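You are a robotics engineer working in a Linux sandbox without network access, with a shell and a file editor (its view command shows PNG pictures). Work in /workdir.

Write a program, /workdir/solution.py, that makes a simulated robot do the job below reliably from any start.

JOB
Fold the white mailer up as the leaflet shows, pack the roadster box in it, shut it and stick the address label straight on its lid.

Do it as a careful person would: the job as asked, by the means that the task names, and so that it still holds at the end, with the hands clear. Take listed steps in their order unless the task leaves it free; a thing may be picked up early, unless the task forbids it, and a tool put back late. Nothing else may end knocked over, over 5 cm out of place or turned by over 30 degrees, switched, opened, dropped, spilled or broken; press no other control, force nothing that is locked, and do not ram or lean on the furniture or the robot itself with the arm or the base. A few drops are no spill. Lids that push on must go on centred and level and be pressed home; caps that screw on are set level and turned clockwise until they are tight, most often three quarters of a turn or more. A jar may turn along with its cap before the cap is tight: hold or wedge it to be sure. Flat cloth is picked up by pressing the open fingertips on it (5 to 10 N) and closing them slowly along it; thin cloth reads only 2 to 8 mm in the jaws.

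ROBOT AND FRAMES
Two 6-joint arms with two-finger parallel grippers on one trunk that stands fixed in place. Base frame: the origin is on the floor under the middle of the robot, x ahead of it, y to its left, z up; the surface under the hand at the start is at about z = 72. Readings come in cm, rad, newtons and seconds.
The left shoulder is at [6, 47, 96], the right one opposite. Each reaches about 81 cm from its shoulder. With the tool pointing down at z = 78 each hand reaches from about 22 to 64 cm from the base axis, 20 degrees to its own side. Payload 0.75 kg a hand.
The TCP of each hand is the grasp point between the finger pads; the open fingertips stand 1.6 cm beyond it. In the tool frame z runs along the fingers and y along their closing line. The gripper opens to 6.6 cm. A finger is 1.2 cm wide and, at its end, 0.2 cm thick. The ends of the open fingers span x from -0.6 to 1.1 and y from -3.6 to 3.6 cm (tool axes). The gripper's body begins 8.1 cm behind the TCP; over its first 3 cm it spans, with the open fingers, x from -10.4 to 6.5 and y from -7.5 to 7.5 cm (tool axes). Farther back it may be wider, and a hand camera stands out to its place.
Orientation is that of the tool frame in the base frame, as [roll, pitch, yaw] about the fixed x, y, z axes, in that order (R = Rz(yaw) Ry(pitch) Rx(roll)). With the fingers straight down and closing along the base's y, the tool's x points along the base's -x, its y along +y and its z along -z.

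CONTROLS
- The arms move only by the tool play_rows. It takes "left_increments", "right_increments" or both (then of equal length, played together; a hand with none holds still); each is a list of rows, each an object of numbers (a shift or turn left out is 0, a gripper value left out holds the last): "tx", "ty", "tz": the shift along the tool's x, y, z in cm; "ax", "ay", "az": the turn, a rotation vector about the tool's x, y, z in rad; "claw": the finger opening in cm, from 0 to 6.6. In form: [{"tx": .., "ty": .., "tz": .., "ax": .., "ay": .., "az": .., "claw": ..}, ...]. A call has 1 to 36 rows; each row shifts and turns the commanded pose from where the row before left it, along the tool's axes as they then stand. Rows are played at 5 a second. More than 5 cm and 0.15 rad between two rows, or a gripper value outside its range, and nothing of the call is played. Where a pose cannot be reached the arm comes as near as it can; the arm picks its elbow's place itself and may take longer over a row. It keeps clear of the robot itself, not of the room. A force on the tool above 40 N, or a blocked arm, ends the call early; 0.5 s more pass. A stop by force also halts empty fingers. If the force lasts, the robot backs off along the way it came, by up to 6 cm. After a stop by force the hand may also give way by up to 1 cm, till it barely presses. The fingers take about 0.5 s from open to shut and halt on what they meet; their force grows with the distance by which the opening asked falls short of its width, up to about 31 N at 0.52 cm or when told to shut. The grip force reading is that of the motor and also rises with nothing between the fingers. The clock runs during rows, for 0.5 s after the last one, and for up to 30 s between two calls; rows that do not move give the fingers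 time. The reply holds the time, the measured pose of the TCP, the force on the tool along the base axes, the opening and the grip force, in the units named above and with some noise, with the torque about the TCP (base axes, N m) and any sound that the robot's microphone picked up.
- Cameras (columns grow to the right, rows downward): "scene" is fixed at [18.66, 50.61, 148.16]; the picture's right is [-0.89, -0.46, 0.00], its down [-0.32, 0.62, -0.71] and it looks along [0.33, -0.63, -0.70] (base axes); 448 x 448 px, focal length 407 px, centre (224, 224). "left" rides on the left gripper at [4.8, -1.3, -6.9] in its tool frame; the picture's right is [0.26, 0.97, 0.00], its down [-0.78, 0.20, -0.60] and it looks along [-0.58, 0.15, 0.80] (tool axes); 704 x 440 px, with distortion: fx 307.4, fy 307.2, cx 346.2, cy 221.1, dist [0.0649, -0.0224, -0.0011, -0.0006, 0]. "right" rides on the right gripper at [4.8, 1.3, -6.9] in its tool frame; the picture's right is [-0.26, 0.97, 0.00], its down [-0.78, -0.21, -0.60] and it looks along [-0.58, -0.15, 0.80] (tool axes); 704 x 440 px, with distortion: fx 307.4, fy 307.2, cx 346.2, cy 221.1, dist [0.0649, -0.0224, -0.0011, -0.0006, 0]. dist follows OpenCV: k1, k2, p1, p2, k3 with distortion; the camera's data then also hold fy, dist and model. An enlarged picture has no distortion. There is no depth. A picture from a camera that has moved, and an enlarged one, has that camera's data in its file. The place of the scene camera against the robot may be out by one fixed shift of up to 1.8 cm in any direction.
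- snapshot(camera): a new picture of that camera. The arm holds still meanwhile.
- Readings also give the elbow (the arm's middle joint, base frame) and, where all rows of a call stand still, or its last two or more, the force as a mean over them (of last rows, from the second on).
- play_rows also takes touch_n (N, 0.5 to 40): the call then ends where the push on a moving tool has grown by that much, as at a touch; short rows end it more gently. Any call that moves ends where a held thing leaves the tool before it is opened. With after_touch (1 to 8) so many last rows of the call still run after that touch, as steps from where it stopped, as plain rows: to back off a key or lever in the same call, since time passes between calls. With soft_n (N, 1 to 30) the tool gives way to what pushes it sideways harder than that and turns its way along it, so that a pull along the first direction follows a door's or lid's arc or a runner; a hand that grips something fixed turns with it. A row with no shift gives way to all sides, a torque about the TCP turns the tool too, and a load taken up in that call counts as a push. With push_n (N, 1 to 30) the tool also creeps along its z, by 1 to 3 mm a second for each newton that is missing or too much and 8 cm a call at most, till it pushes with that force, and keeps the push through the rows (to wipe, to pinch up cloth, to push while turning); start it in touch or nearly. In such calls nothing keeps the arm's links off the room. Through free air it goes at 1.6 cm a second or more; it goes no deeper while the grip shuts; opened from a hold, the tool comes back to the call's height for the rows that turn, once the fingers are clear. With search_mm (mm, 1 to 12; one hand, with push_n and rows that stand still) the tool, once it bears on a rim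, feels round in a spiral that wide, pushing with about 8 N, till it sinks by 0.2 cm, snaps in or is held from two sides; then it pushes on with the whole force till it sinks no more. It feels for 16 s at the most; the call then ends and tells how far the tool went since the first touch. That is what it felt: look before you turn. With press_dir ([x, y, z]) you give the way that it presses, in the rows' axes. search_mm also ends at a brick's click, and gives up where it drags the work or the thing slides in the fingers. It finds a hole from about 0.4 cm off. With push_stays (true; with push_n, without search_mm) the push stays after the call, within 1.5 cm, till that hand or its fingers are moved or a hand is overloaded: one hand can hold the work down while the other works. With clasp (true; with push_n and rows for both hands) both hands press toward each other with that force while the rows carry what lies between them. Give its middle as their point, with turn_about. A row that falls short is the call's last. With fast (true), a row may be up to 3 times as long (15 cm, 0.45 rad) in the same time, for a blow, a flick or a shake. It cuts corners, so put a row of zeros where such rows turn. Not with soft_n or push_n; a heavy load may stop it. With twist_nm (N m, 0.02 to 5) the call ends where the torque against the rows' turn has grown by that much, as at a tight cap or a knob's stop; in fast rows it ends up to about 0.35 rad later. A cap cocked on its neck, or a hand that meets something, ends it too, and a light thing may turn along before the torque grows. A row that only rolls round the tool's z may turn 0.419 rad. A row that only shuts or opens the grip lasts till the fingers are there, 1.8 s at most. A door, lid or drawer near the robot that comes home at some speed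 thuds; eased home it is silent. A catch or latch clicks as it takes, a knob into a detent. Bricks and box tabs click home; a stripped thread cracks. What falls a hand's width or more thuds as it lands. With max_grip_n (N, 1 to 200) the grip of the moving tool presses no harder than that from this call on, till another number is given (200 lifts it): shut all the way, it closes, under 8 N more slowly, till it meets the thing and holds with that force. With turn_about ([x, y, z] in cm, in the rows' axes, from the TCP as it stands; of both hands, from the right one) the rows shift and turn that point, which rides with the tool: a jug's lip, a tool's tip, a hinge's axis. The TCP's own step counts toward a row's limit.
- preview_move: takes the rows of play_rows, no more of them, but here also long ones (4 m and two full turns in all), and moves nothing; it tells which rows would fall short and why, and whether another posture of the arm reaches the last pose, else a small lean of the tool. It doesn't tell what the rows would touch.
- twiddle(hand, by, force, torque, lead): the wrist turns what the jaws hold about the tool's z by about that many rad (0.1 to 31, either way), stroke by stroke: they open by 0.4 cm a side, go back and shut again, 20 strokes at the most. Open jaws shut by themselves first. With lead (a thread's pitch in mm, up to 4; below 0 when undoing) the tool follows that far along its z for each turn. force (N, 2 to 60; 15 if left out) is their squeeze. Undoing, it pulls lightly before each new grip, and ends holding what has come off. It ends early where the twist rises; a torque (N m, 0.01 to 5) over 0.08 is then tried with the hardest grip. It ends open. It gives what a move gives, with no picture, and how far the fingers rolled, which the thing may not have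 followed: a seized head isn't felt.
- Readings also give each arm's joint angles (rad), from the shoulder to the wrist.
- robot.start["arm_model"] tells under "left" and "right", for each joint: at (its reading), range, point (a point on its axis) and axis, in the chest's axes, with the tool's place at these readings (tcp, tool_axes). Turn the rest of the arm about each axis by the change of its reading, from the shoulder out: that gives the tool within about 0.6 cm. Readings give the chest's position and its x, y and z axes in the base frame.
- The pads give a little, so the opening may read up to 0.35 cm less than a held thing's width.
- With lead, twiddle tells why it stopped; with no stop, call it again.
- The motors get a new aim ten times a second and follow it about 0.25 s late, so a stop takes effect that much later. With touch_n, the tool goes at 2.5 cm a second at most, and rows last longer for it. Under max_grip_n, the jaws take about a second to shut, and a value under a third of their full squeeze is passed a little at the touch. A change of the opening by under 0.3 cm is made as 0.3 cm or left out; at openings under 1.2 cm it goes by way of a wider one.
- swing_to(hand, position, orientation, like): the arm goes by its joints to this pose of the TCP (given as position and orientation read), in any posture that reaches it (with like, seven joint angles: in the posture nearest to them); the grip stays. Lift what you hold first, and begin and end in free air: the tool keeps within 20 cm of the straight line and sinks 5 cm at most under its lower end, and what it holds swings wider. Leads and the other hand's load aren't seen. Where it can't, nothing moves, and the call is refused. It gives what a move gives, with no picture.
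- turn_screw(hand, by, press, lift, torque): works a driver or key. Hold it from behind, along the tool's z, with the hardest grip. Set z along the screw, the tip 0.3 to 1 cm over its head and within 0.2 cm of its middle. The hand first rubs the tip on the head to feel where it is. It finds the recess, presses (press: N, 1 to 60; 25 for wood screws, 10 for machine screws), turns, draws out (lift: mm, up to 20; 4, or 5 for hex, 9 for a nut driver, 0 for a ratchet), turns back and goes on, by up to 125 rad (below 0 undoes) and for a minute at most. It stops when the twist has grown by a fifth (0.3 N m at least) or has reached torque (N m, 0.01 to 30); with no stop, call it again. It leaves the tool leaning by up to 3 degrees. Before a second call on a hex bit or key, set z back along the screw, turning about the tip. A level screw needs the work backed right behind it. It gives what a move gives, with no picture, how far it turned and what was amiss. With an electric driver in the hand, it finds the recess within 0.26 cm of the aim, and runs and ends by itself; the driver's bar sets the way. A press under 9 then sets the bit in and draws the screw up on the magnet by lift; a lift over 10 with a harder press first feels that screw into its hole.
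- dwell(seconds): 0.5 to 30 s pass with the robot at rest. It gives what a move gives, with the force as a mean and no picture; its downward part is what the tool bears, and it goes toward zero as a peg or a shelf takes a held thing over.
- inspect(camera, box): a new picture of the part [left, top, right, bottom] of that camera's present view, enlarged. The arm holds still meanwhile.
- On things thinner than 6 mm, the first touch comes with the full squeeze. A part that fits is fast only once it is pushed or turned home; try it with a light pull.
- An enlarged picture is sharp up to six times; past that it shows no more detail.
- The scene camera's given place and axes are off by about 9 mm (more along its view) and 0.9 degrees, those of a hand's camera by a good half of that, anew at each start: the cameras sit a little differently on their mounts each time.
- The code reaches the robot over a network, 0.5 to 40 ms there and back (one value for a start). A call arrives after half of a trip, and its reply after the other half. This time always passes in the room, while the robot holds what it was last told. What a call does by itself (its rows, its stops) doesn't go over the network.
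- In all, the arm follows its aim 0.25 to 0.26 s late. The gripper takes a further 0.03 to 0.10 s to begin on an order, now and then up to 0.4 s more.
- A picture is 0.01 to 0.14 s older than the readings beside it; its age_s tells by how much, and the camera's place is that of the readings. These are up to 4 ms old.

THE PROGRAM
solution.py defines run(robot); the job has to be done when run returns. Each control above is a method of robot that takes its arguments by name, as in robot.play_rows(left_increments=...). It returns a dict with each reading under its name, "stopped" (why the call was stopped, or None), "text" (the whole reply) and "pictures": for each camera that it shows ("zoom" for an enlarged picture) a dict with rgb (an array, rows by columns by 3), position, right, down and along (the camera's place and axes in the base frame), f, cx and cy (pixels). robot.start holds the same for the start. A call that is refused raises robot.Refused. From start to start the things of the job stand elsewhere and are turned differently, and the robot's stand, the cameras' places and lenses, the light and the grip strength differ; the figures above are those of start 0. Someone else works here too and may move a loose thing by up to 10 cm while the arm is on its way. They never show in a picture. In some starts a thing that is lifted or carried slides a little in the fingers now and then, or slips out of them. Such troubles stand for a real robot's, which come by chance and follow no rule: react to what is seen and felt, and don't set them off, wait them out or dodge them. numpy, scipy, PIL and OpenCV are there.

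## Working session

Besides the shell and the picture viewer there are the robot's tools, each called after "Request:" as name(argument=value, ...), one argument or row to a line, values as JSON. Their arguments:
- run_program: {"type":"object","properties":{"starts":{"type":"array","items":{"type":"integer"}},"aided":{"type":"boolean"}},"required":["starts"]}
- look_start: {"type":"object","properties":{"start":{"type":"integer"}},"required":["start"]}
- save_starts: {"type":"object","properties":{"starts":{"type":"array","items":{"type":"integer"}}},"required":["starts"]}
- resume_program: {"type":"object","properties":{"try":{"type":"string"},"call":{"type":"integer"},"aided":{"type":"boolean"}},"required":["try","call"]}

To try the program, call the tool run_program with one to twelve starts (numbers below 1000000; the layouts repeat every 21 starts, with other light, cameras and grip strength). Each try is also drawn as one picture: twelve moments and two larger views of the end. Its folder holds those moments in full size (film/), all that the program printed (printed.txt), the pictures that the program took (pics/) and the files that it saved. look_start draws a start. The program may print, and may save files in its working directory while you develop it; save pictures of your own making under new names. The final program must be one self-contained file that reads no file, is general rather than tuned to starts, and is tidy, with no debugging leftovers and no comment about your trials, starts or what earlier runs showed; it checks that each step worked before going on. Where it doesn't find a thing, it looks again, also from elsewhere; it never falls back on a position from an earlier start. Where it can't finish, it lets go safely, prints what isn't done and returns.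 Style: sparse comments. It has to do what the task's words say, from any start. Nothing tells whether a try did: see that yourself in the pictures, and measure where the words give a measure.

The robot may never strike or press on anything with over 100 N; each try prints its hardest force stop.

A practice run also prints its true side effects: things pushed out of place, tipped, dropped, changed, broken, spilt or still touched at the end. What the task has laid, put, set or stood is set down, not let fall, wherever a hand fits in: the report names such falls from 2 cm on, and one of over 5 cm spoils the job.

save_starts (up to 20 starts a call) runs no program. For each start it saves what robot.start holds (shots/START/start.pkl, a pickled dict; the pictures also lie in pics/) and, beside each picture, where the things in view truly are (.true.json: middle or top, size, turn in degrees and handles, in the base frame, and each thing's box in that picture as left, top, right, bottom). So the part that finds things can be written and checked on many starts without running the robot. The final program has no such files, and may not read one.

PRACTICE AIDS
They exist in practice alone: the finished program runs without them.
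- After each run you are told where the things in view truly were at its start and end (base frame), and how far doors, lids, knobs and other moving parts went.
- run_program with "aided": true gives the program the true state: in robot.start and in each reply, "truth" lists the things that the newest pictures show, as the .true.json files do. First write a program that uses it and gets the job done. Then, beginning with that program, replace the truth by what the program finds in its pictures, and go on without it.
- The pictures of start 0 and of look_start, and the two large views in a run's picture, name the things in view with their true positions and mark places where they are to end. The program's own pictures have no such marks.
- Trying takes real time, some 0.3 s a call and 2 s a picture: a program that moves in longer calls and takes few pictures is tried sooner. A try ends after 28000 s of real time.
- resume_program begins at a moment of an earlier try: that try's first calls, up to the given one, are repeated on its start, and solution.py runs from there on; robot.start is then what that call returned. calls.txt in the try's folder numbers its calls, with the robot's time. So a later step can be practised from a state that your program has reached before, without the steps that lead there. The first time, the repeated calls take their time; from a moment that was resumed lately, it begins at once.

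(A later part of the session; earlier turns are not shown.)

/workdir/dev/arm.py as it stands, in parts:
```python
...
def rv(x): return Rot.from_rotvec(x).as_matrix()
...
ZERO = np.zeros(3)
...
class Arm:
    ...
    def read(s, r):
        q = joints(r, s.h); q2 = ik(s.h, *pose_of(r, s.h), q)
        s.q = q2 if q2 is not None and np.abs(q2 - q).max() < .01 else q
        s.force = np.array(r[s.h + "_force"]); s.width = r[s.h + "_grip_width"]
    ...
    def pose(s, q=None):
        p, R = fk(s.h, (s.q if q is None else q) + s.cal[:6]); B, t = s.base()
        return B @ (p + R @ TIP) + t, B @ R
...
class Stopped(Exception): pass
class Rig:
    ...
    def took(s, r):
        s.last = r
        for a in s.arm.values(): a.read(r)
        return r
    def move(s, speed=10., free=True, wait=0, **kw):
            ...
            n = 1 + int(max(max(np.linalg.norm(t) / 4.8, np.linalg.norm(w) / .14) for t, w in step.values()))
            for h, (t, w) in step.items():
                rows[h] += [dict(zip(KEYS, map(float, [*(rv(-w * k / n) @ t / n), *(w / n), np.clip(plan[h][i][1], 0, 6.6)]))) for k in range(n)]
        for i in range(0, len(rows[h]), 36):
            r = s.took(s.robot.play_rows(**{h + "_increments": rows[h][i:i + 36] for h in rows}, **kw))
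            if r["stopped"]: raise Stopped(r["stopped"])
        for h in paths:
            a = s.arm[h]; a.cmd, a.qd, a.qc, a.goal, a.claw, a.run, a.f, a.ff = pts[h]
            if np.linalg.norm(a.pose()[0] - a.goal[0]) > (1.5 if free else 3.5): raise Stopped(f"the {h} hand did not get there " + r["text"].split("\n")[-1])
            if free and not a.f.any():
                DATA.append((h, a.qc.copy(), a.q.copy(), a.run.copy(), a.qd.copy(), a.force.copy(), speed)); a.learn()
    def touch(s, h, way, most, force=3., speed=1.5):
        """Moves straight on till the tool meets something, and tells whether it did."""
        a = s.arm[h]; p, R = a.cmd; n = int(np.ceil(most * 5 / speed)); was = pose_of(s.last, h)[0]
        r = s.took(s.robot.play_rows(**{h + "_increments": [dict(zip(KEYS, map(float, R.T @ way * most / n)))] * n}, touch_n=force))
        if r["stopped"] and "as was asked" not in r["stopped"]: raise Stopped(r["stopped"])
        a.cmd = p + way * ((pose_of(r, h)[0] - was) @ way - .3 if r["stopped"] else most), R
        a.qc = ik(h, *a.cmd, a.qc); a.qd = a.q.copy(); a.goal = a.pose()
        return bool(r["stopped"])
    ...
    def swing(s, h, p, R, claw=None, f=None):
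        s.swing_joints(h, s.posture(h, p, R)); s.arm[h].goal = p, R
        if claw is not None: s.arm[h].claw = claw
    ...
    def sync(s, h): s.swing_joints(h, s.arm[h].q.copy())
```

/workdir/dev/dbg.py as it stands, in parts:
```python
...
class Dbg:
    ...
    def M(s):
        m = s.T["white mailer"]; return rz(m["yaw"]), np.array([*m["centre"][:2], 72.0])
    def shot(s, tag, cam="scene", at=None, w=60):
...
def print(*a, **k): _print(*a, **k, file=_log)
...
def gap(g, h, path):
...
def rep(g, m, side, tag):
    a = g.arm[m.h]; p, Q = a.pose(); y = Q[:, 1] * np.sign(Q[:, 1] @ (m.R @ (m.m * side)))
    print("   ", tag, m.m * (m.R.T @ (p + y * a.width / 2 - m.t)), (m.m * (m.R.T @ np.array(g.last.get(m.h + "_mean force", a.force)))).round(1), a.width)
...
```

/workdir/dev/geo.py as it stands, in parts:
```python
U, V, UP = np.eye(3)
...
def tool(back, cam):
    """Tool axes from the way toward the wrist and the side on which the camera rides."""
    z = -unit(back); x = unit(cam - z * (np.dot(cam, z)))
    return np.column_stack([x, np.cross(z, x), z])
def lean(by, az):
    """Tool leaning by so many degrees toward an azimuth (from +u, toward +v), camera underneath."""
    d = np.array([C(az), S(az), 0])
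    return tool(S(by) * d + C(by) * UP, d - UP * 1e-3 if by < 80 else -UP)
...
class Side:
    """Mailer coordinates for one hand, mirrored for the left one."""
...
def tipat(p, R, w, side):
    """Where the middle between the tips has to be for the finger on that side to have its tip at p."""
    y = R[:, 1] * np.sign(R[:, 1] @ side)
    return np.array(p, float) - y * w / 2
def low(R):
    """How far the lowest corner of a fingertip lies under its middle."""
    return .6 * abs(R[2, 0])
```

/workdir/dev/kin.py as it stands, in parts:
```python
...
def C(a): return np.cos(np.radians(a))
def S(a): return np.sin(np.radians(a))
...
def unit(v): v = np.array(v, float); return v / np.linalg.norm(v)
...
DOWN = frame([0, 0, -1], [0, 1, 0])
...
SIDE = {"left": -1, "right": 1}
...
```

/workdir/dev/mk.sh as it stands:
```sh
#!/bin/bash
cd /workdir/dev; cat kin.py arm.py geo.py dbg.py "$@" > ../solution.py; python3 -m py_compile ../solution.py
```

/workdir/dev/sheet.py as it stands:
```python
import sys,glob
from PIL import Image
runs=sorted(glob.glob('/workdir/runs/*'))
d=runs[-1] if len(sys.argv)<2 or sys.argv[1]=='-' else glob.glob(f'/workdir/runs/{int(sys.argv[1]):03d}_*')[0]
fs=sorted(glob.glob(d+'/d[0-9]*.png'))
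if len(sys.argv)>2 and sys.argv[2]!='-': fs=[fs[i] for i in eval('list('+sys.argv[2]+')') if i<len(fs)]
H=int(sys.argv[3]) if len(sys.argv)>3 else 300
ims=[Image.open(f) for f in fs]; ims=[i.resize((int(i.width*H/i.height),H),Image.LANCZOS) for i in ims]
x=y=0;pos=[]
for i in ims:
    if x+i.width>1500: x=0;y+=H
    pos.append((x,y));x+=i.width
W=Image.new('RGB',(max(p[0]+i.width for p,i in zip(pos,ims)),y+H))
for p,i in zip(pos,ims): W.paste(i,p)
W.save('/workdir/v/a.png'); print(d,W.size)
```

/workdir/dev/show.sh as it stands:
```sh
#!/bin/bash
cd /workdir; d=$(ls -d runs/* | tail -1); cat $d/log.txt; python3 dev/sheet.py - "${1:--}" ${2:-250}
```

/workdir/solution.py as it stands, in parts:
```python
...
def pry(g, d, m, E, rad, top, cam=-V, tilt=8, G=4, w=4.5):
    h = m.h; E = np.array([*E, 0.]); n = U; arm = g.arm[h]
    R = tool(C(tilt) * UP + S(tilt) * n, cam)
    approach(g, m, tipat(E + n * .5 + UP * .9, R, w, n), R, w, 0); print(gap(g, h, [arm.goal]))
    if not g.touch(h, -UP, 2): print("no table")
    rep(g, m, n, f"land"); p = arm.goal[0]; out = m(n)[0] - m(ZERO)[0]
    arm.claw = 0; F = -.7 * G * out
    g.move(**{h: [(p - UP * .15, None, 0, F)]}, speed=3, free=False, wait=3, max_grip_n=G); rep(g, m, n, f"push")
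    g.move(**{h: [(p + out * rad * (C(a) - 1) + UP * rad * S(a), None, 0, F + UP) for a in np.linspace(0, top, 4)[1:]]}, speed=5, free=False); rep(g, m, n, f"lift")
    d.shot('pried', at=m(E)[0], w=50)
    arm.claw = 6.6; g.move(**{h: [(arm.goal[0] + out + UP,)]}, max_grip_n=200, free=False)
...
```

View /workdir/v/a.png

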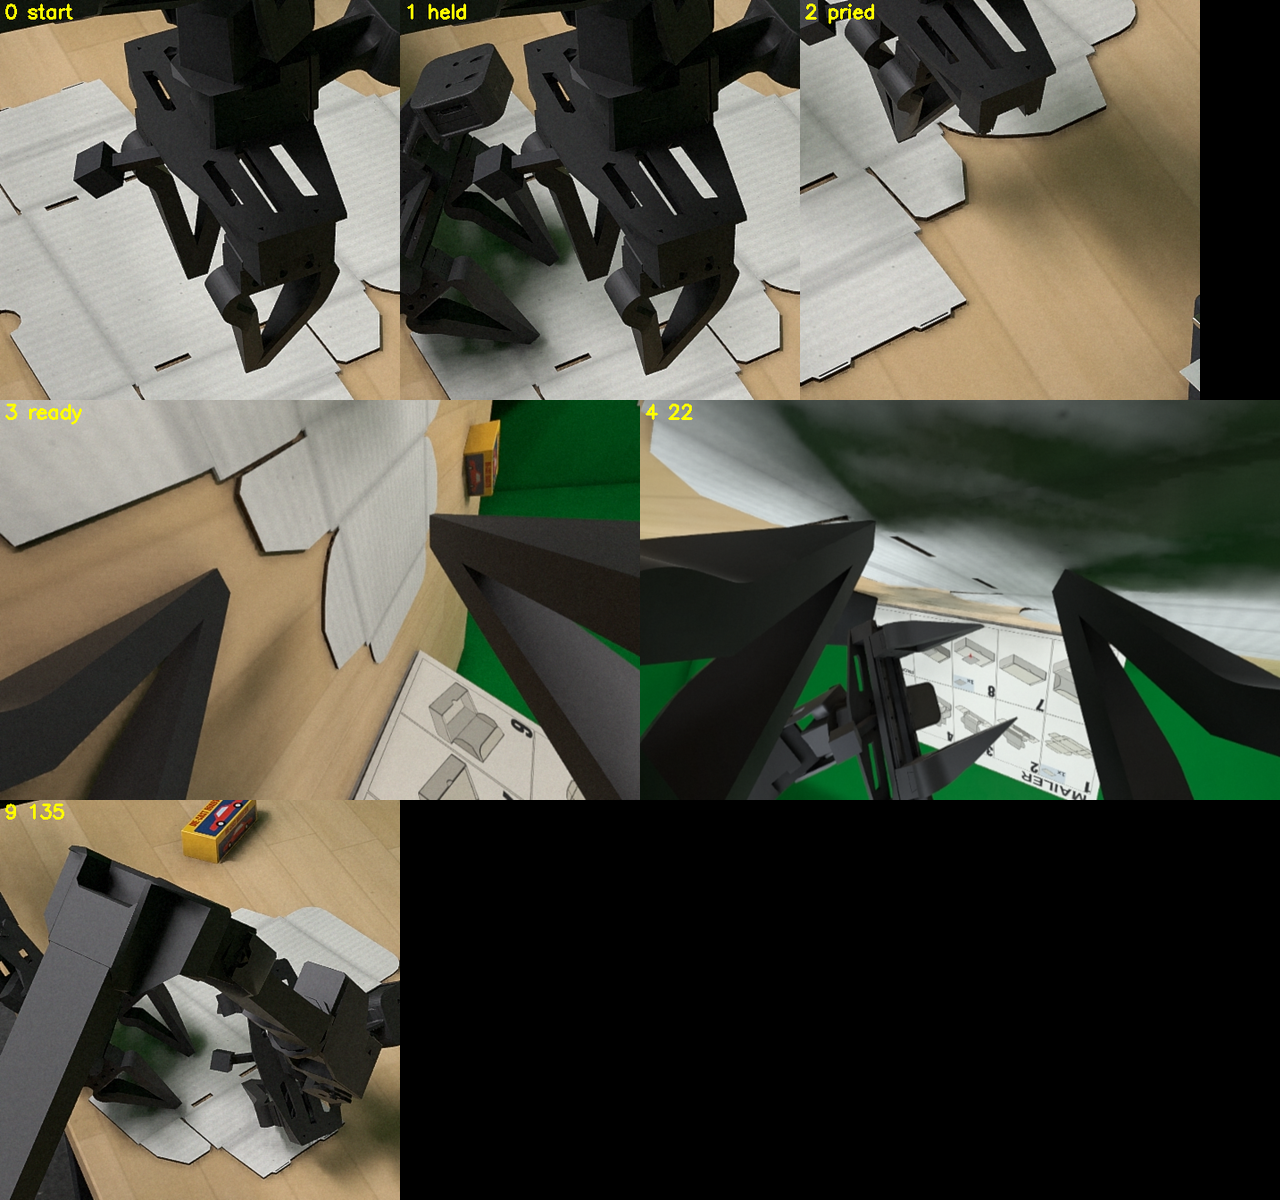

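```bash
cd /workdir/dev; python3 - <<'E'
s=open('arm.py').read()
s=s.replace('''raise Stopped(f"the {h} hand did not get there " + r["text"].split("\\n")[-1])''','''raise Stopped(f"the {h} hand did not get there " + r["text"][:200])''')
open('arm.py','w').write(s)
E
cat > ops0.py <<'E'
def home(g, *hands):
    for h in hands: g.swing(h, np.array([33, -30 * SIDE[h], 93.]), DOWN)
def approach(g, m, p, R, w, back=4, up=8):
    h = m.h
    p = np.array(p, float); hi = p - R[:, 2] * back; hi2 = hi + UP * up
    g.swing(h, *m(hi2, R, w))
    g.move(**{h: [m(hi), m(p)]}, speed=12)
def hover(g, m, u, v, by=35, az=0, w=6.6):
    R = lean(by, az); p = np.array([u, v, .28 + low(R)])
    approach(g, m, p + UP, R, w, 0, 10)
def press(g, h, force=23):
    g.sync(h); p = g.arm[h].goal[0] * [1, 1, 0] + UP * (72.28 + low(g.arm[h].goal[1]))
    g.move(**{h: [(p,), (p, None, None, -force * UP)]}, speed=4, free=False)
def unhold(g, h):
    a = g.arm[h]; p, R = a.pose()
    g.move(**{h: [(p + 3 * UP, R), (p + 11 * UP, R)]}, speed=20)
def leave(g, h, by=6, up=10):
    p, R = g.arm[h].goal
    g.move(**{h: [(p - R[:, 2] * by,), (p - R[:, 2] * by + up * UP,)]}, speed=15)
def pry(g, d, m, o, E, rad, top, cam=-V, tilt=8, G=4, w=4.5):
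    h = m.h; E = np.array([*E, 0.]); n = U; arm = g.arm[h]
    R = tool(C(tilt) * UP + S(tilt) * n, cam)
    approach(g, m, tipat(E + n * .5 + UP * .9, R, w, n), R, w, 0); print(gap(g, h, [arm.goal]))
    if not g.touch(h, -UP, 2): print("no table")
    rep(g, m, n, f"land"); p = arm.goal[0]; out = m(n)[0] - m(ZERO)[0]
    press(g, o.h); d.at(o.h, "holder")
    arm.claw = 0; F = -.7 * G * out
    g.move(**{h: [(p - UP * .15, None, 0, F)]}, speed=3, free=False, wait=3, max_grip_n=G); rep(g, m, n, f"push")
    g.move(**{h: [(p + out * rad * (C(a) - 1) + UP * rad * S(a), None, 0, F + UP) for a in np.linspace(0, top, 4)[1:]]}, speed=5, free=False); rep(g, m, n, f"lift")
    d.shot('pried', at=m(E)[0], w=50)
    arm.claw = 6.6; g.move(**{h: [(arm.goal[0] + out + UP,)]}, max_grip_n=200, free=False)
def wallpt(sv, u, r, a, off=0):
    return np.array([u, sv * (5.26 + r * C(a) + off * S(a)), .14 + r * S(a) - off * C(a)])
def raise_wall(g, d, m, o, sv, steps):
    h = m.h; arm = g.arm[h]
    pry(g, d, m, o, (13.17, 6.8 * sv), 4.67, 38)
    R = tool([C(33), 0, S(33)], -V)
    def at(p, f=ZERO): return m(tipat(p, R, 6.6, -UP), R, 6.6, f)
    def arc(a, F=0, u=7.3):
        r = np.interp(a, [10, 35], [3.5, 3.9])
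        return at(wallpt(sv, u, r, a, .14) + [0, sv * .6 * np.clip((175 - a) / 60, 0, 1), .17 * (a > 90)], F * np.array([0, -sv * S(a), C(a)]))
    g.swing(h, *at([16, sv * 8.4, 4])[:3]); g.move(**{h: [at([14.3, sv * 8.5, .8])]}, speed=8); d.at(h); d.shot('ready', cam=h)
    g.move(**{h: [at([13.3, sv * 8.6, .45]), at([11, sv * 9.3, .42])]}, speed=4); rep(g, m, -UP, "low")
    g.move(**{h: [at([9, sv * 9.3, .42]), arc(9, 4, 8.5), arc(15, 7, 7.8), arc(22, 8, 7)]}, speed=4, free=False); d.at(h); d.shot("22", cam=h)
    for A in steps:
        print(gap(g, h, [arc(a) for a in A]))
        g.move(**{h: [arc(a, 7) for a in A]}, speed=4, free=False); d.at(h, A); d.at(o.h, "   holder"); d.shot(f"{A[-1]}", cam="scene", w=90)
    if a := (A[-1] > 90):
        g.took(g.robot.dwell(seconds=10))
    g.move(**{h: [arc(a) for a in (130, 110, 90, 70, 55, 35, 20) if A[-1] > a >= A[-1] / 2 - 20]}, speed=5, free=False)
    leave(g, h, 7, 5)
E
cat > e6.py <<'E'
def go(g, d):
    home(g, "left", "right"); d.shot("start")
    o = Side(d.M(), -1)
    hover(g, o, -3, 1.3, 35, -15, 4)
    raise_wall(g, d, Side(d.M(), 1), o, -1, ((35,), (50,), (65, 80), (95, 110), (125, 135), (145,))); home(g, "right"); d.shot("front up")
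    unhold(g, "left"); home(g, "left"); d.shot("free")
E
./mk.sh ops0.py e6.py
```

```text
(no output)
```

Request:
run_program(
  starts=[8],
  aided=true,
)

```text
start 8: the program ran to its end; ended at 35 s after 34 calls; force stops 1, the hardest at 40 N; side effects: parcel is still touched; parcel right front ear is still touched; picture: runs/035_start8/film.png
truly, at the start (base frame, cm): white mailer middle [37.9, -1.5, 72.1], turned -85.0 degrees; roadster box middle [53.6, 31.9, 73.7], turned 41.0 degrees; white mailer inside top [38.3, -1.5, 72.3], turned -85.0 degrees; address label middle [52.9, -34.6, 79.5], turned -79.0 degrees; white mailer left outer wall middle [36.9, 9.7, 72.1], turned to -0.0 degrees (shut 90.0, open 0.0); white mailer left wall top middle [36.6, 12.4, 72.1], turned to 0.0 degrees (shut 90.0, open 0.0); white mailer left front ear middle [29.4, 8.5, 72.1], turned to -0.0 degrees (shut 90.0, open 0.0); white mailer left inner wall middle [36.4, 15.1, 72.1], turned to 0.0 degrees (shut 90.0, open 0.0); white mailer left back ear middle [44.4, 9.9, 72.1], turned to 0.0 degrees (shut 90.0, open 0.0); white mailer right front ear middle [31.3, -12.9, 72.1], turned to -0.0 degrees (shut 90.0, open 0.0); white mailer front wall middle [30.3, -2.2, 72.1], turned to 0.0 degrees (shut 90.0, open 0.0); white mailer right outer wall middle [38.9, -12.7, 72.1], turned to -0.0 degrees (shut 90.0, open 0.0); white mailer right wall top middle [39.1, -15.4, 72.1], turned to 0.0 degrees (shut 90.0, open 0.0); white mailer right inner wall middle [39.4, -18.1, 72.1], turned to 0.0 degrees (shut 90.0, open 0.0); white mailer back wall middle [45.5, -0.8, 72.1], turned to -0.0 degrees (shut 90.0, open 0.0); white mailer left lid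 wing middle [52.2, 9.2, 72.1], turned to 0.0 degrees (shut 90.0, open 0.0)
truly, at the end (base frame, cm): white mailer middle [39.9, 0.0, 72.2], turned -80.0 degrees; roadster box middle [53.6, 31.9, 73.7], turned 41.0 degrees; white mailer inside top [40.3, 0.1, 72.3], turned -80.0 degrees; address label middle [52.9, -34.6, 79.5], turned -79.0 degrees; white mailer right front ear middle [36.6, -11.2, 74.7], turned to 29.9 degrees (shut 90.0, open 0.0); white mailer front wall middle [33.7, -1.1, 74.3], turned to 63.8 degrees (shut 90.0, open 0.0); white mailer back wall middle [47.4, 1.4, 72.2], turned to 0.3 degrees (shut 90.0, open 0.0); white mailer right outer wall middle [41.9, -11.0, 72.2], turned to 0.0 degrees (shut 90.0, open 0.0); white mailer right wall top middle [42.4, -13.7, 72.2], turned to 1.1 degrees (shut 90.0, open 0.0); white mailer right back ear middle [49.2, -9.2, 72.2], turned to 0.0 degrees (shut 90.0, open 0.0); white mailer right inner wall middle [42.9, -16.4, 72.2], turned to 0.0 degrees (shut 90.0, open 0.0); white mailer left outer wall middle [37.8, 11.1, 72.2], turned to 0.3 degrees (shut 90.0, open 0.0); white mailer lid middle [54.8, 2.8, 72.2], turned to -0.0 degrees (shut 90.0, open 0.0); white mailer left front ear middle [31.8, 9.5, 74.2], turned to 0.0 degrees (shut 90.0, open 0.0); white mailer left back ear middle [45.3, 12.0, 72.2], turned to 0.1 degrees (shut 90.0, open 0.0); white mailer right lid wing middle [56.6, -6.5, 72.2], turned to -0.0 degrees (shut 90.0, open 0.0)
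truly, parts that move: white mailer left outer wall turns from 90 (shut) to 0 (open) degrees: -0 at the start, -0 to 0.8 on the way, 0.3 at the end; white mailer left wall top turns from 90 (shut) to 0 (open) degrees: 0 at the start, 0 to 0 on the way, 0 at the end; white mailer left front ear turns from 90 (shut) to 0 (open) degrees: -0 at the start, -0 to -0 on the way, 0 at the end; white mailer left inner wall turns from 90 (shut) to 0 (open) degrees: 0 at the start, 0 to 0 on the way, 0 at the end; white mailer left back ear turns from 90 (shut) to 0 (open) degrees: 0 at the start, 0 to 0.1 on the way, 0.1 at the end; white mailer right front ear turns from 90 (shut) to 0 (open) degrees: -0 at the start, -0 to 45.7 on the way, 29.9 at the end; white mailer front wall turns from 90 (shut) to 0 (open) degrees: 0 at the start, 0 to 95.5 on the way, 63.8 at the end; white mailer right outer wall turns from 90 (shut) to 0 (open) degrees: -0 at the start, -0.1 to 0.1 on the way, 0 at the end
```

```bash
cd /workdir; dev/show.sh
```

```text
[0] start:  M=[37.9, -1.5, 72.1] -85.0 t0
gap 2.3 body z 8.2 q4..6 [0.2 0.6 0.6] [0.2 0.6 0.6]
    land [13.77 -6.92  0.18] [ 1.9 -1.   1.4] 4.51
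    holder l tip [3.03 1.5  0.6 ] err [-0.03  0.16 -0.02] F [ 2.7  2.2 18.5] w 3.99
    push [13.24 -6.91  0.18] [10.7 -6.1  5.9] 3.67
    lift [11.85 -6.9   3.67] [ 6.7 -3.2  1.6] 2.73
[1] pried: FW=1 RFE=46 M=[37.9, -1.5, 72.1] -85.0 t0
     r tip [12.49 -8.58  3.73] err [-0.01 -0.08  0.16] F [ 2.5 -1.6  3.5] w 6.61
[2] ready: FW=1 RFE=18 M=[37.9, -1.5, 72.1] -85.0 t0
    low [11.03 -9.34  0.32] [ 1.9 -1.6  3.2] 6.61
     r tip [ 5.98 -8.81  3.45] err [ 0.77  0.53 -0.71] F [ 12.3  -4.2 -11. ] w 6.61
[3] 22: FW=11 LOW=1 RFE=36 M=[38.2, -1.2, 72.1] -87.0 t0
gap 2.2 body z 3.3 q4..6 [ 1.9  0.8 -1.2] [ 1.9  0.8 -1.2]
    (35,) r tip [ 6.54 -8.72  4.33] err [ 0.44  0.53 -0.69] F [ -0.7   2.7 -14.9] w 6.61
       holder l tip [2.98 1.47 0.58] err [-0.31  0.34 -0.05] F [-4.8 -0.4 23.5] w 3.99
[4] 35: FW=28 LOW=1 RFE=38 M=[38.2, -1.1, 72.2] -88.0 t0
gap 1.6 body z 4.0 q4..6 [ 1.9  0.8 -1.1] [ 1.9  0.8 -1.1]
    (50,) r tip [ 6.81 -8.16  5.03] err [ 0.49  0.33 -0.77] F [ 6.  -6.8 -9.9] w 6.61
       holder l tip [3.05 1.51 0.58] err [-0.31  0.33 -0.05] F [-3.  -1.1 20.4] w 3.99
[5] 50: FW=42 LOW=1 RFE=40 M=[38.2, -1.1, 72.1] -88.0 t0
gap 0.9 body z 4.6 q4..6 [ 1.8  0.8 -1.1] [ 1.9  0.8 -1. ]
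    (65, 80) r tip [ 6.73 -6.25  6.01] err [ 0.5   0.44 -0.71] F [ 5.6 -7.3 -8.1] w 6.61
       holder l tip [3.04 1.52 0.58] err [-0.32  0.34 -0.05] F [-2.9 -0.2 21.6] w 3.99
[6] 80: FW=83 LOW=1 RFE=33 M=[38.2, -1.1, 72.1] -88.0 t0
gap 1.0 body z 5.0 q4..6 [ 1.7  0.8 -1. ] [ 1.8  0.8 -1. ]
    (95, 110) r tip [ 6.6  -4.84  6.28] err [ 0.47 -0.17 -0.51] F [ 14.7 -16.7   8.2] w 6.61
       holder l tip [2.78 1.97 0.59] err [-0.59  0.79 -0.03] F [-4.1  1.9 21.6] w 3.95
[7] 110: FW=96 LOW=1 RFE=28 RWT=1 M=[38.6, -0.8, 72.1] -86.0 t0
gap 1.4 body z 4.2 q4..6 [ 1.7  0.8 -1. ] [ 1.7  0.8 -0.9]
    (125, 135) r tip [ 6.58 -4.35  5.24] err [ 0.38 -0.7  -0.69] F [  6.8 -15.4   5.8] w 6.61
       holder l tip [2.69 2.18 0.59] err [-0.99  1.54 -0.03] F [-5.3  5.8 19.4] w 3.95
[8] 135: FW=95 LOW=1 RFE=28 RWT=1 M=[39.3, -0.3, 72.1] -82.0 t0
gap 1.3 body z 3.7 q4..6 [ 1.7  0.8 -0.9] [ 1.7  0.8 -0.9]
STOPPED stopped in row 1 (left hand): the force on the tool passed its limit at 40 N (the readings are from after the stop); the commanded pose is now the measured one
     l tip [3.21 1.51 0.69] err [-0.9   1.88  0.07] F [1.4 2.9 1.5] w 3.95
     r tip [ 6.65 -5.53  4.47] err [ 0.32 -0.69 -1.47] F [ 0.4 -0.6 -1.6] w 6.61
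[9] stop: FW=68 RFE=30 RWT=1 M=[39.8, 0.0, 72.2] -80.0 t0
[10] stop: FW=65 RFE=30 RWT=1 M=[39.8, 0.0, 72.2] -80.0 t0
[11] stop: FW=64 RFE=30 RWT=1 M=[39.9, 0.0, 72.2] -80.0 t0
/workdir/runs/035_start8 (1500, 750)
```

```bash
cd /workdir/dev; cat > ops1.py <<'E'
def about(axis, a): return rv(unit(axis) * np.radians(a))
def turned(p, R, centre, axis, a):
    Q = about(axis, a); return Q @ (np.array(p, float) - centre) + centre, Q @ R
def pry(g, d, m, o, E, n, path, cam, tilt=8, G=4, w=4.5):
    h = m.h; E = np.array([*E, 0.]); arm = g.arm[h]
    R = tool(C(tilt) * UP + S(tilt) * n, cam)
    approach(g, m, tipat(E + n * .5 + UP * .9, R, w, n), R, w, 0); print(gap(g, h, [arm.goal]))
    if not g.touch(h, -UP, 2): print("no table")
    rep(g, m, n, f"land"); p = arm.goal[0]; out = m(n)[0] - m(ZERO)[0]
    press(g, o.h); d.at(o.h, "holder")
    arm.claw = 0; F = -.7 * G * out
    g.move(**{h: [(p - UP * .15, None, 0, F)]}, speed=3, free=False, wait=3, max_grip_n=G); rep(g, m, n, f"push")
    g.move(**{h: [(p + m(x)[0] - m(ZERO)[0], None, 0, F + UP) for x in path]}, speed=5, free=False); rep(g, m, n, f"lift")
def front(g, d, m, o):
    h = m.h; arm = g.arm[h]; hinge = np.array([8.5, -5.26, .14])
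    pry(g, d, m, o, (13.17, -6.9), U, [4.67 * np.array([C(a) - 1, 0, S(a)]) for a in (13, 26, 40)], -V)
    d.shot('pried', at=m(hinge)[0], w=50)
    R = tool(UP, -V); p = hinge + [0, -3.1, 1.9]
    g.move(**{h: [m([8.7, -7.3, 3], R, 0), m(p, R, 0)]}, speed=4, free=False); d.at(h)
    g.move(**{h: [m(p, R, 0)]}, free=False, wait=2, max_grip_n=200); d.at(h); d.shot("pinched", cam=h)
    for A in ((10, 20, 30), (45, 60), (75, 88)):
        path = [m(turned(p, R, hinge, -U, a)[0], R, 0, 6 * np.array([0, S(a + 31), C(a + 31)])) for a in A]; print(gap(g, h, path))
        g.move(**{h: path}, speed=4, free=False); d.at(h); d.at(o.h, "   holder"); d.shot(f"{A[-1]}", at=m(hinge)[0], w=70)
    p = turned(p, R, hinge, -U, 88)[0]
    path = [m(*turned(p, R, hinge, -UP, a), 0, 4 * V) for a in range(15, 91, 15)]; print(gap(g, h, path))
    g.move(**{h: path}, speed=7, free=False); d.at(h); d.shot("flat", cam=h)
    p, R = turned(p, R, hinge, -UP, 90); p[2] = 2
    g.move(**{h: [(arm.goal[0], None, 1.3)]}, free=False, wait=2)
    g.move(**{h: [m(p, R, 1.3)]}, speed=4, free=False)
    arm.claw = 0; g.move(**{h: [m(p, R, 0)]}, free=False, wait=3); d.at(h); d.shot("deep", cam=h)
    unhold(g, o.h); home(g, o.h); d.shot("free")
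    for A in ((10, 20), (30, 40), (46,), (52,)):
        path = [m(*turned(p, R, hinge, -U, a), 0) for a in A]; print(gap(g, h, path))
        g.move(**{h: path}, speed=5, free=False); d.at(h); d.shot(f"{90 + A[-1]}", at=m(hinge)[0], w=70)
    g.took(g.robot.dwell(seconds=20))
    g.move(**{h: [m(*turned(p, R, hinge, -U, a), 0) for a in (40, 25, 10, -5)]}, speed=7, free=False)
    arm.claw = 4; g.move(**{h: [arm.goal[:1]]}, free=False, wait=2); leave(g, h, 6, 3); d.shot("done", cam=h)
E
cat > e6.py <<'E'
def go(g, d):
    home(g, "left", "right"); d.shot("start")
    o = Side(d.M(), -1)
    hover(g, o, -1.5, 1.0, 45, 0, 6.6)
    front(g, d, Side(d.M(), 1), o); home(g, "right"); d.shot("front up")
E
./mk.sh ops0.py ops1.py e6.py
```

```text
(no output)
```

Request:
run_program(
  starts=[8],
  aided=true,
)

```text
start 8: the program ran to its end; ended at 21 s after 17 calls; force stops 1, the hardest at 44 N; side effects: parcel is still touched; parcel right front ear is still touched; picture: runs/036_start8/film.png
truly, at the start (base frame, cm): white mailer middle [37.9, -1.5, 72.1], turned -85.0 degrees; roadster box middle [53.6, 31.9, 73.7], turned 41.0 degrees; white mailer inside top [38.3, -1.5, 72.3], turned -85.0 degrees; address label middle [52.9, -34.6, 79.5], turned -79.0 degrees; white mailer left outer wall middle [36.9, 9.7, 72.1], turned to -0.0 degrees (shut 90.0, open 0.0); white mailer left wall top middle [36.6, 12.4, 72.1], turned to 0.0 degrees (shut 90.0, open 0.0); white mailer left front ear middle [29.4, 8.5, 72.1], turned to -0.0 degrees (shut 90.0, open 0.0); white mailer left inner wall middle [36.4, 15.1, 72.1], turned to 0.0 degrees (shut 90.0, open 0.0); white mailer left back ear middle [44.4, 9.9, 72.1], turned to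 0.0 degrees (shut 90.0, open 0.0); white mailer right front ear middle [31.3, -12.9, 72.1], turned to -0.0 degrees (shut 90.0, open 0.0); white mailer front wall middle [30.3, -2.2, 72.1], turned to 0.0 degrees (shut 90.0, open 0.0); white mailer right outer wall middle [38.9, -12.7, 72.1], turned to -0.0 degrees (shut 90.0, open 0.0); white mailer right wall top middle [39.1, -15.4, 72.1], turned to 0.0 degrees (shut 90.0, open 0.0); white mailer right inner wall middle [39.4, -18.1, 72.1], turned to 0.0 degrees (shut 90.0, open 0.0); white mailer back wall middle [45.5, -0.8, 72.1], turned to -0.0 degrees (shut 90.0, open 0.0); white mailer left lid wing middle [52.2, 9.2, 72.1], turned to 0.0 degrees (shut 90.0, open 0.0)
truly, at the end (base frame, cm): white mailer middle [37.9, -1.5, 72.1], turned -85.0 degrees; roadster box middle [53.6, 31.9, 73.7], turned 41.0 degrees; white mailer inside top [38.3, -1.5, 72.3], turned -85.0 degrees; address label middle [52.9, -34.6, 79.5], turned -79.0 degrees; white mailer right front ear middle [31.2, -10.6, 74.4], turned to 90.0 degrees (shut 90.0, open 0.0); white mailer back wall middle [45.5, -0.8, 72.2], turned to 0.0 degrees (shut 90.0, open 0.0); white mailer front wall middle [30.3, -2.2, 72.1], turned to 0.0 degrees (shut 90.0, open 0.0); white mailer right outer wall middle [38.9, -12.7, 72.2], turned to 0.2 degrees (shut 90.0, open 0.0); white mailer right wall top middle [39.1, -15.4, 72.2], turned to -0.0 degrees (shut 90.0, open 0.0); white mailer left outer wall middle [36.9, 9.7, 72.2], turned to 0.0 degrees (shut 90.0, open 0.0); white mailer right back ear middle [46.3, -11.6, 72.2], turned to 0.0 degrees (shut 90.0, open 0.0); white mailer right inner wall middle [39.4, -18.1, 72.2], turned to -0.0 degrees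 (shut 90.0, open 0.0); white mailer left back ear middle [44.5, 9.9, 72.2], turned to 0.0 degrees (shut 90.0, open 0.0); white mailer lid middle [53.0, -0.2, 72.2], turned to 0.0 degrees (shut 90.0, open 0.0); white mailer left front ear middle [29.5, 8.5, 72.2], turned to 0.0 degrees (shut 90.0, open 0.0); white mailer left wall top middle [36.7, 12.4, 72.2], turned to -0.0 degrees (shut 90.0, open 0.0)
truly, parts that move: white mailer left outer wall turns from 90 (shut) to 0 (open) degrees: -0 at the start, -0 to -0 on the way, 0 at the end; white mailer left wall top turns from 90 (shut) to 0 (open) degrees: 0 at the start, 0 to 0 on the way, -0 at the end; white mailer left front ear turns from 90 (shut) to 0 (open) degrees: -0 at the start, -0 to -0 on the way, 0 at the end; white mailer left inner wall turns from 90 (shut) to 0 (open) degrees: 0 at the start, 0 to 0 on the way, 0 at the end; white mailer left back ear turns from 90 (shut) to 0 (open) degrees: 0 at the start, 0 to 0 on the way, 0 at the end; white mailer right front ear turns from 90 (shut) to 0 (open) degrees: -0 at the start, -0 to 90.6 on the way, 90 at the end; white mailer front wall turns from 90 (shut) to 0 (open) degrees: 0 at the start, 0 to 0.9 on the way, 0 at the end; white mailer right outer wall turns from 90 (shut) to 0 (open) degrees: -0 at the start, -0 to 0.2 on the way, 0.2 at the end
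```

```bash
cd /workdir; dev/show.sh
```

```text
[0] start:  M=[37.9, -1.5, 72.1] -85.0 t0
gap 5.1 body z 8.2 q4..6 [0.2 0.6 0.6] [0.2 0.6 0.6]
    land [13.59 -6.96  0.17] [0.7 0.3 1.2] 4.48
    holder l tip [1.52 1.26 0.69] err [-0.02  0.21 -0.01] F [ 3.4  0.3 20.8] w 6.61
    push [13.33 -6.98  0.19] [10.4 -5.3  3.7] 3.88
    lift [11.32 -6.92  4.18] [ 6.  -3.7  5.5] 2.59
[1] pried: FW=1 RFE=55 M=[37.9, -1.5, 72.1] -85.0 t0
STOPPED stopped in row 5 (right hand): the force on the tool passed its limit at 44 N (the readings are from after the stop); the commanded pose is now the measured one
     l tip [1.53 1.29 0.72] err [-0.02  0.23  0.02] F [-3.6 -1.8  7.4] w 6.61
     r tip [ 7.74 -6.99  5.1 ] err [-2.55 -0.02  1.61] F [ 0.3 -0.5  7.1] w 1.57
[2] stop: RFE=90 M=[37.9, -1.5, 72.1] -85.0 t0
[3] stop: RFE=90 M=[37.9, -1.5, 72.1] -85.0 t0
[4] stop: RFE=90 M=[37.9, -1.5, 72.1] -85.0 t0
/workdir/runs/036_start8 (1150, 500)
```

```bash
cd /workdir/dev; python3 - <<'E'
s=open('ops1.py').read()
s=s.replace('''    g.move(**{h: [m([8.7, -7.3, 3], R, 0), m(p, R, 0)]}, speed=4, free=False); d.at(h)
    g.move(**{h: [m(p, R, 0)]}, free=False, wait=2, max_grip_n=200); d.at(h); d.shot("pinched", cam=h)
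''','''    arm.claw = 6.6; g.move(**{h: [m([10.9, -7.2, 3.5], R), m([10.9, -7.5, .9])]}, speed=6, max_grip_n=200)
    g.move(**{h: [m([9.5, -7.8, .9], R, 4.5), m([8.8, -8.1, 1.6], R, 2.2), m(p, R, .6)]}, speed=3, free=False); d.at(h)
    arm.claw = 0; g.move(**{h: [m(p, R, 0)]}, free=False, wait=2); d.at(h); d.shot("pinched", cam=h)
''')
open('ops1.py','w').write(s)
E
./mk.sh ops0.py ops1.py e6.py
```

```text
(no output)
```

Request:
run_program(
  starts=[8],
  aided=true,
)

```text
start 8: the program ran to its end; ended at 21 s after 18 calls; force stops 1, the hardest at 40 N; side effects: parcel is still touched; parcel right front ear is still touched; picture: runs/037_start8/film.png
truly, at the start (base frame, cm): white mailer middle [37.9, -1.5, 72.1], turned -85.0 degrees; roadster box middle [53.6, 31.9, 73.7], turned 41.0 degrees; white mailer inside top [38.3, -1.5, 72.3], turned -85.0 degrees; address label middle [52.9, -34.6, 79.5], turned -79.0 degrees; white mailer left outer wall middle [36.9, 9.7, 72.1], turned to -0.0 degrees (shut 90.0, open 0.0); white mailer left wall top middle [36.6, 12.4, 72.1], turned to 0.0 degrees (shut 90.0, open 0.0); white mailer left front ear middle [29.4, 8.5, 72.1], turned to -0.0 degrees (shut 90.0, open 0.0); white mailer left inner wall middle [36.4, 15.1, 72.1], turned to 0.0 degrees (shut 90.0, open 0.0); white mailer left back ear middle [44.4, 9.9, 72.1], turned to 0.0 degrees (shut 90.0, open 0.0); white mailer right front ear middle [31.3, -12.9, 72.1], turned to -0.0 degrees (shut 90.0, open 0.0); white mailer front wall middle [30.3, -2.2, 72.1], turned to 0.0 degrees (shut 90.0, open 0.0); white mailer right outer wall middle [38.9, -12.7, 72.1], turned to -0.0 degrees (shut 90.0, open 0.0);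 white mailer right wall top middle [39.1, -15.4, 72.1], turned to 0.0 degrees (shut 90.0, open 0.0); white mailer right inner wall middle [39.4, -18.1, 72.1], turned to 0.0 degrees (shut 90.0, open 0.0); white mailer back wall middle [45.5, -0.8, 72.1], turned to -0.0 degrees (shut 90.0, open 0.0); white mailer left lid wing middle [52.2, 9.2, 72.1], turned to 0.0 degrees (shut 90.0, open 0.0)
truly, at the end (base frame, cm): white mailer middle [37.9, -1.5, 72.1], turned -85.0 degrees; roadster box middle [53.6, 31.9, 73.7], turned 41.0 degrees; white mailer inside top [38.3, -1.4, 72.3], turned -85.0 degrees; address label middle [52.9, -34.6, 79.5], turned -79.0 degrees; white mailer right front ear middle [31.3, -12.8, 72.5], turned to 8.0 degrees (shut 90.0, open 0.0); white mailer back wall middle [45.5, -0.8, 72.2], turned to 0.0 degrees (shut 90.0, open 0.0); white mailer right outer wall middle [38.9, -12.7, 72.2], turned to 0.2 degrees (shut 90.0, open 0.0); white mailer right wall top middle [39.1, -15.4, 72.2], turned to 0.0 degrees (shut 90.0, open 0.0); white mailer front wall middle [30.3, -2.1, 72.2], turned to 0.1 degrees (shut 90.0, open 0.0); white mailer right inner wall middle [39.3, -18.1, 72.2], turned to -0.0 degrees (shut 90.0, open 0.0); white mailer left outer wall middle [36.9, 9.7, 72.2], turned to 0.0 degrees (shut 90.0, open 0.0); white mailer right back ear middle [46.3, -11.5, 72.2], turned to 0.0 degrees (shut 90.0, open 0.0); white mailer left back ear middle [44.5, 9.9, 72.2], turned to 0.0 degrees (shut 90.0, open 0.0); white mailer lid middle [53.0, -0.2, 72.2], turned to -0.0 degrees (shut 90.0, open 0.0); white mailer left front ear middle [29.5, 8.6, 72.2], turned to 0.0 degrees (shut 90.0, open 0.0); white mailer left wall top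 middle [36.7, 12.5, 72.2], turned to -0.0 degrees (shut 90.0, open 0.0)
truly, parts that move: white mailer left outer wall turns from 90 (shut) to 0 (open) degrees: -0 at the start, -0 to -0 on the way, 0 at the end; white mailer left wall top turns from 90 (shut) to 0 (open) degrees: 0 at the start, 0 to 0 on the way, -0 at the end; white mailer left front ear turns from 90 (shut) to 0 (open) degrees: -0 at the start, -0 to -0 on the way, 0 at the end; white mailer left inner wall turns from 90 (shut) to 0 (open) degrees: 0 at the start, 0 to 0 on the way, 0 at the end; white mailer left back ear turns from 90 (shut) to 0 (open) degrees: 0 at the start, 0 to 0 on the way, 0 at the end; white mailer right front ear turns from 90 (shut) to 0 (open) degrees: -0 at the start, -0 to 11.2 on the way, 8 at the end; white mailer front wall turns from 90 (shut) to 0 (open) degrees: 0 at the start, 0 to 0.1 on the way, 0.1 at the end; white mailer right outer wall turns from 90 (shut) to 0 (open) degrees: -0 at the start, -0 to 0.2 on the way, 0.2 at the end
```

```bash
cd /workdir; dev/show.sh
```

```text
[0] start:  M=[37.9, -1.5, 72.1] -85.0 t0
gap 5.1 body z 8.2 q4..6 [0.2 0.6 0.6] [0.2 0.6 0.6]
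    land [13.67 -7.01  0.19] [ 2.  -0.3  2.1] 4.51
    holder l tip [1.54 1.21 0.69] err [ 0.01  0.19 -0.02] F [ 5.2  2.4 18.6] w 6.58
    push [13.29 -7.04  0.23] [ 9.6 -7.3  4.2] 3.88
    lift [11.2  -6.94  3.86] [-0.7  1.8 -3. ] 2.52
[1] pried: RFE=11 M=[37.9, -1.5, 72.1] -85.0 t0
STOPPED stopped in row 3 (left hand): the force on the tool passed its limit at 40 N (the readings are from after the stop); the commanded pose is now the measured one
     l tip [1.52 1.22 0.74] err [-0.01  0.2   0.04] F [-3.8 -1.1  5.3] w 6.61
     r tip [10.91 -7.61  0.76] err [ 0.01 -0.11 -0.14] F [0.8 1.2 0.9] w 4.58
[2] stop: RFE=9 M=[37.9, -1.5, 72.1] -85.0 t0
[3] stop: RFE=8 M=[37.9, -1.5, 72.1] -85.0 t0
[4] stop: RFE=8 M=[37.9, -1.5, 72.1] -85.0 t0
/workdir/runs/037_start8 (1150, 500)
```

```bash
cd /workdir/dev; cat > e8.py <<'E'
def pry2(g, d, m, o, E, n, path, cam, tilt=8, G=4, w=4.5, extra=0., ff=.7, speed=5):
    h = m.h; E = np.array([*E, 0.]); arm = g.arm[h]
    R = tool(C(tilt) * UP + S(tilt) * n, cam)
    approach(g, m, tipat(E + n * .5 + UP * .9, R, w, n), R, w, 0)
    if not g.touch(h, -UP, 2): print("no table")
    rep(g, m, n, f"land"); p = arm.goal[0]; out = m(n)[0] - m(ZERO)[0]
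    press(g, o.h, 20)
    arm.claw = 0; F = -ff * G * out
    for k in range(4):
        g.move(**{h: [(p - UP * .15 - out * extra * (k > 1), None, 0, F)]}, speed=3, free=False, wait=1, max_grip_n=G); rep(g, m, n, f"push {g.last[h + '_gripper_force']}")
    g.move(**{h: [(p - out * extra + m(x)[0] - m(ZERO)[0], None, 0, F + UP) for x in path]}, speed=speed, free=False); rep(g, m, n, f"lift {g.last[h + '_gripper_force']}")
    d.shot(f"G{G} x{extra} t{tilt}", at=m(E)[0], w=50)
    arm.claw = 6.6; g.move(**{h: [(arm.goal[0] + out + UP,), (arm.goal[0] + out + 8 * UP,)]}, max_grip_n=200, free=False)
def go(g, d):
    home(g, "left", "right"); d.shot("start")
    path = [4.67 * np.array([C(a) - 1, 0, S(a)]) for a in (13, 26, 40)]
    for sg, sv, kw in ((1, -1, dict(G=4, extra=.4)), (1, 1, dict(G=8, extra=0, ff=.4)), (-1, -1, dict(G=5, extra=0, tilt=15)), (-1, 1, dict(G=3, extra=.4, tilt=0))):
        o = Side(d.M(), -sg)
        hover(g, o, 0, 1.5 * sv, 35, 0, 6.6)
        pry2(g, d, Side(d.M(), sg), o, (13.17, 6.9 * sv), U, path, -V, **kw)
        unhold(g, o.h); home(g, "left", "right"); d.shot("free")
E
./mk.sh ops0.py ops1.py e8.py
```

```text
(no output)
```

Request:
run_program(
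  starts=[8],
  aided=true,
)

```text
start 8: the program ran to its end; ended at 41 s after 33 calls; force stops 1, the hardest at 40 N; side effects: parcel is still touched; parcel right back ear is still touched; picture: runs/038_start8/film.png
truly, at the start (base frame, cm): white mailer middle [37.9, -1.5, 72.1], turned -85.0 degrees; roadster box middle [53.6, 31.9, 73.7], turned 41.0 degrees; white mailer inside top [38.3, -1.5, 72.3], turned -85.0 degrees; address label middle [52.9, -34.6, 79.5], turned -79.0 degrees; white mailer left outer wall middle [36.9, 9.7, 72.1], turned to -0.0 degrees (shut 90.0, open 0.0); white mailer left wall top middle [36.6, 12.4, 72.1], turned to 0.0 degrees (shut 90.0, open 0.0); white mailer left front ear middle [29.4, 8.5, 72.1], turned to -0.0 degrees (shut 90.0, open 0.0); white mailer left inner wall middle [36.4, 15.1, 72.1], turned to 0.0 degrees (shut 90.0, open 0.0); white mailer left back ear middle [44.4, 9.9, 72.1], turned to 0.0 degrees (shut 90.0, open 0.0); white mailer right front ear middle [31.3, -12.9, 72.1], turned to -0.0 degrees (shut 90.0, open 0.0); white mailer front wall middle [30.3, -2.2, 72.1], turned to 0.0 degrees (shut 90.0, open 0.0); white mailer right outer wall middle [38.9, -12.7, 72.1], turned to -0.0 degrees (shut 90.0, open 0.0); white mailer right wall top middle [39.1, -15.4, 72.1], turned to 0.0 degrees (shut 90.0, open 0.0); white mailer right inner wall middle [39.4, -18.1, 72.1], turned to 0.0 degrees (shut 90.0, open 0.0); white mailer back wall middle [45.5, -0.8, 72.1], turned to -0.0 degrees (shut 90.0, open 0.0); white mailer left lid wing middle [52.2, 9.2, 72.1], turned to 0.0 degrees (shut 90.0, open 0.0)
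truly, at the end (base frame, cm): white mailer middle [37.8, -0.9, 72.1], turned -83.0 degrees; roadster box middle [53.6, 31.9, 73.7], turned 41.0 degrees; white mailer inside top [38.2, -0.9, 72.3], turned -83.0 degrees; address label middle [52.9, -34.6, 79.5], turned -79.0 degrees; white mailer right back ear middle [46.5, -10.7, 72.2], turned to 0.6 degrees (shut 90.0, open 0.0); white mailer back wall middle [45.4, 0.0, 72.2], turned to 0.1 degrees (shut 90.0, open 0.0); white mailer right wall top middle [39.4, -14.8, 72.2], turned to -0.0 degrees (shut 90.0, open 0.0); white mailer right outer wall middle [39.1, -12.1, 72.2], turned to 0.0 degrees (shut 90.0, open 0.0); white mailer right inner wall middle [39.7, -17.5, 72.2], turned to -0.0 degrees (shut 90.0, open 0.0); white mailer right lid wing middle [54.0, -8.5, 72.2], turned to 0.0 degrees (shut 90.0, open 0.0); white mailer front wall middle [30.2, -1.8, 72.2], turned to 0.1 degrees (shut 90.0, open 0.0); white mailer left outer wall middle [36.5, 10.3, 72.2], turned to 0.6 degrees (shut 90.0, open 0.0); white mailer left back ear middle [44.0, 10.6, 72.2], turned to 0.0 degrees (shut 90.0, open 0.0); white mailer lid middle [52.8, 0.8, 72.2], turned to -0.1 degrees (shut 90.0, open 0.0); white mailer right front ear middle [31.5, -12.3, 72.9], turned to 18.5 degrees (shut 90.0, open 0.0); white mailer left lid wing middle [51.9, 10.2, 72.2], turned to 0.0 degrees (shut 90.0, open 0.0)
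truly, parts that move: white mailer left outer wall turns from 90 (shut) to 0 (open) degrees: -0 at the start, -0 to 0.7 on the way, 0.6 at the end; white mailer left wall top turns from 90 (shut) to 0 (open) degrees: 0 at the start, 0 to 0 on the way, -0 at the end; white mailer left front ear turns from 90 (shut) to 0 (open) degrees: -0 at the start, -0 to -0 on the way, 0 at the end; white mailer left inner wall turns from 90 (shut) to 0 (open) degrees: 0 at the start, 0 to 0 on the way, -0 at the end; white mailer left back ear turns from 90 (shut) to 0 (open) degrees: 0 at the start, 0 to 0 on the way, 0 at the end; white mailer right front ear turns from 90 (shut) to 0 (open) degrees: -0 at the start, -0 to 46.5 on the way, 18.5 at the end; white mailer front wall turns from 90 (shut) to 0 (open) degrees: 0 at the start, 0 to 0.1 on the way, 0.1 at the end; white mailer right outer wall turns from 90 (shut) to 0 (open) degrees: -0 at the start, -0 to -0 on the way, 0 at the end
```

```bash
cd /workdir; dev/show.sh
```

```text
[0] start:  M=[37.9, -1.5, 72.1] -85.0 t0
    land [13.77 -7.04  0.18] [ 2.6 -1.8  1.6] 4.51
    push 2.3 [13.31 -6.98  0.2 ] [ 8.8 -2.8  5.5] 3.67
    push 3.7 [13.32 -6.97  0.18] [ 8.1 -3.9  5.3] 3.67
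    push 3.9 [13.3  -6.96  0.17] [12.4 -6.   4.9] 3.67
    push 4.0 [13.3  -6.96  0.18] [12.1 -5.3  5.6] 3.67
    lift 3.2 [11.87 -6.96  3.67] [ 8.6 -4.2  2.4] 3.67
[1] G4 x0.4 t8: RFE=46 M=[37.9, -1.5, 72.1] -85.0 t0
[2] free: RFE=18 M=[37.7, -1.2, 72.1] -85.0 t0
    land [13.62  6.81  0.23] [ 2.  -3.2  0. ] 4.44
    push 3.8 [13.21  6.85  0.28] [ 9.1 -5.8  2.9] 3.53
STOPPED stopped in row 2 (left hand): the force on the tool passed its limit at 40 N (the readings are from after the stop); the commanded pose is now the measured one
     l tip [-0.01  1.75  0.66] err [-0.1   0.22  0.03] F [-2.5 -0.6  8.6] w 6.61
     r tip [11.97  7.22  0.45] err [0.54 0.41 0.06] F [2.9 0.2 0.1] w 1.99
[3] stop: LOW=1 M=[37.8, -1.0, 72.1] -84.0 t0
[4] stop: LOW=1 M=[37.8, -1.0, 72.1] -84.0 t0
[5] stop: LOW=1 RBE=1 M=[37.8, -0.9, 72.1] -83.0 t0
/workdir/runs/038_start8 (1400, 500)
```

```bash
cd /workdir/dev; python3 - <<'E'
s=open('ops1.py').read()
a=s.index('    press(g, o.h); d.at'); b=s.index('def front')
s=s[:a]+'''    press(g, o.h, 20); d.at(o.h, "holder")
    arm.claw = 0; F = -.7 * G * out
    g.move(**{h: [(p - UP * .15, None, 0, F)]}, speed=3, free=False, wait=8, max_grip_n=G); rep(g, m, n, f"push")
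    p = p - out * .35
    g.move(**{h: [(p - UP * .15, None, 0, F)]}, speed=3, free=False)
    g.move(**{h: [(p + m(x)[0] - m(ZERO)[0], None, 0, F + UP) for x in path]}, speed=5, free=False); rep(g, m, n, f"lift")
'''+s[b:]
open('ops1.py','w').write(s)
E
sed -i 's/hover(g, o, -1.5, 1.0, 45, 0, 6.6)/hover(g, o, 0, -.8, 35, 0, 6.6)/' e6.py
./mk.sh ops0.py ops1.py e6.py
```

```text
(no output)
```

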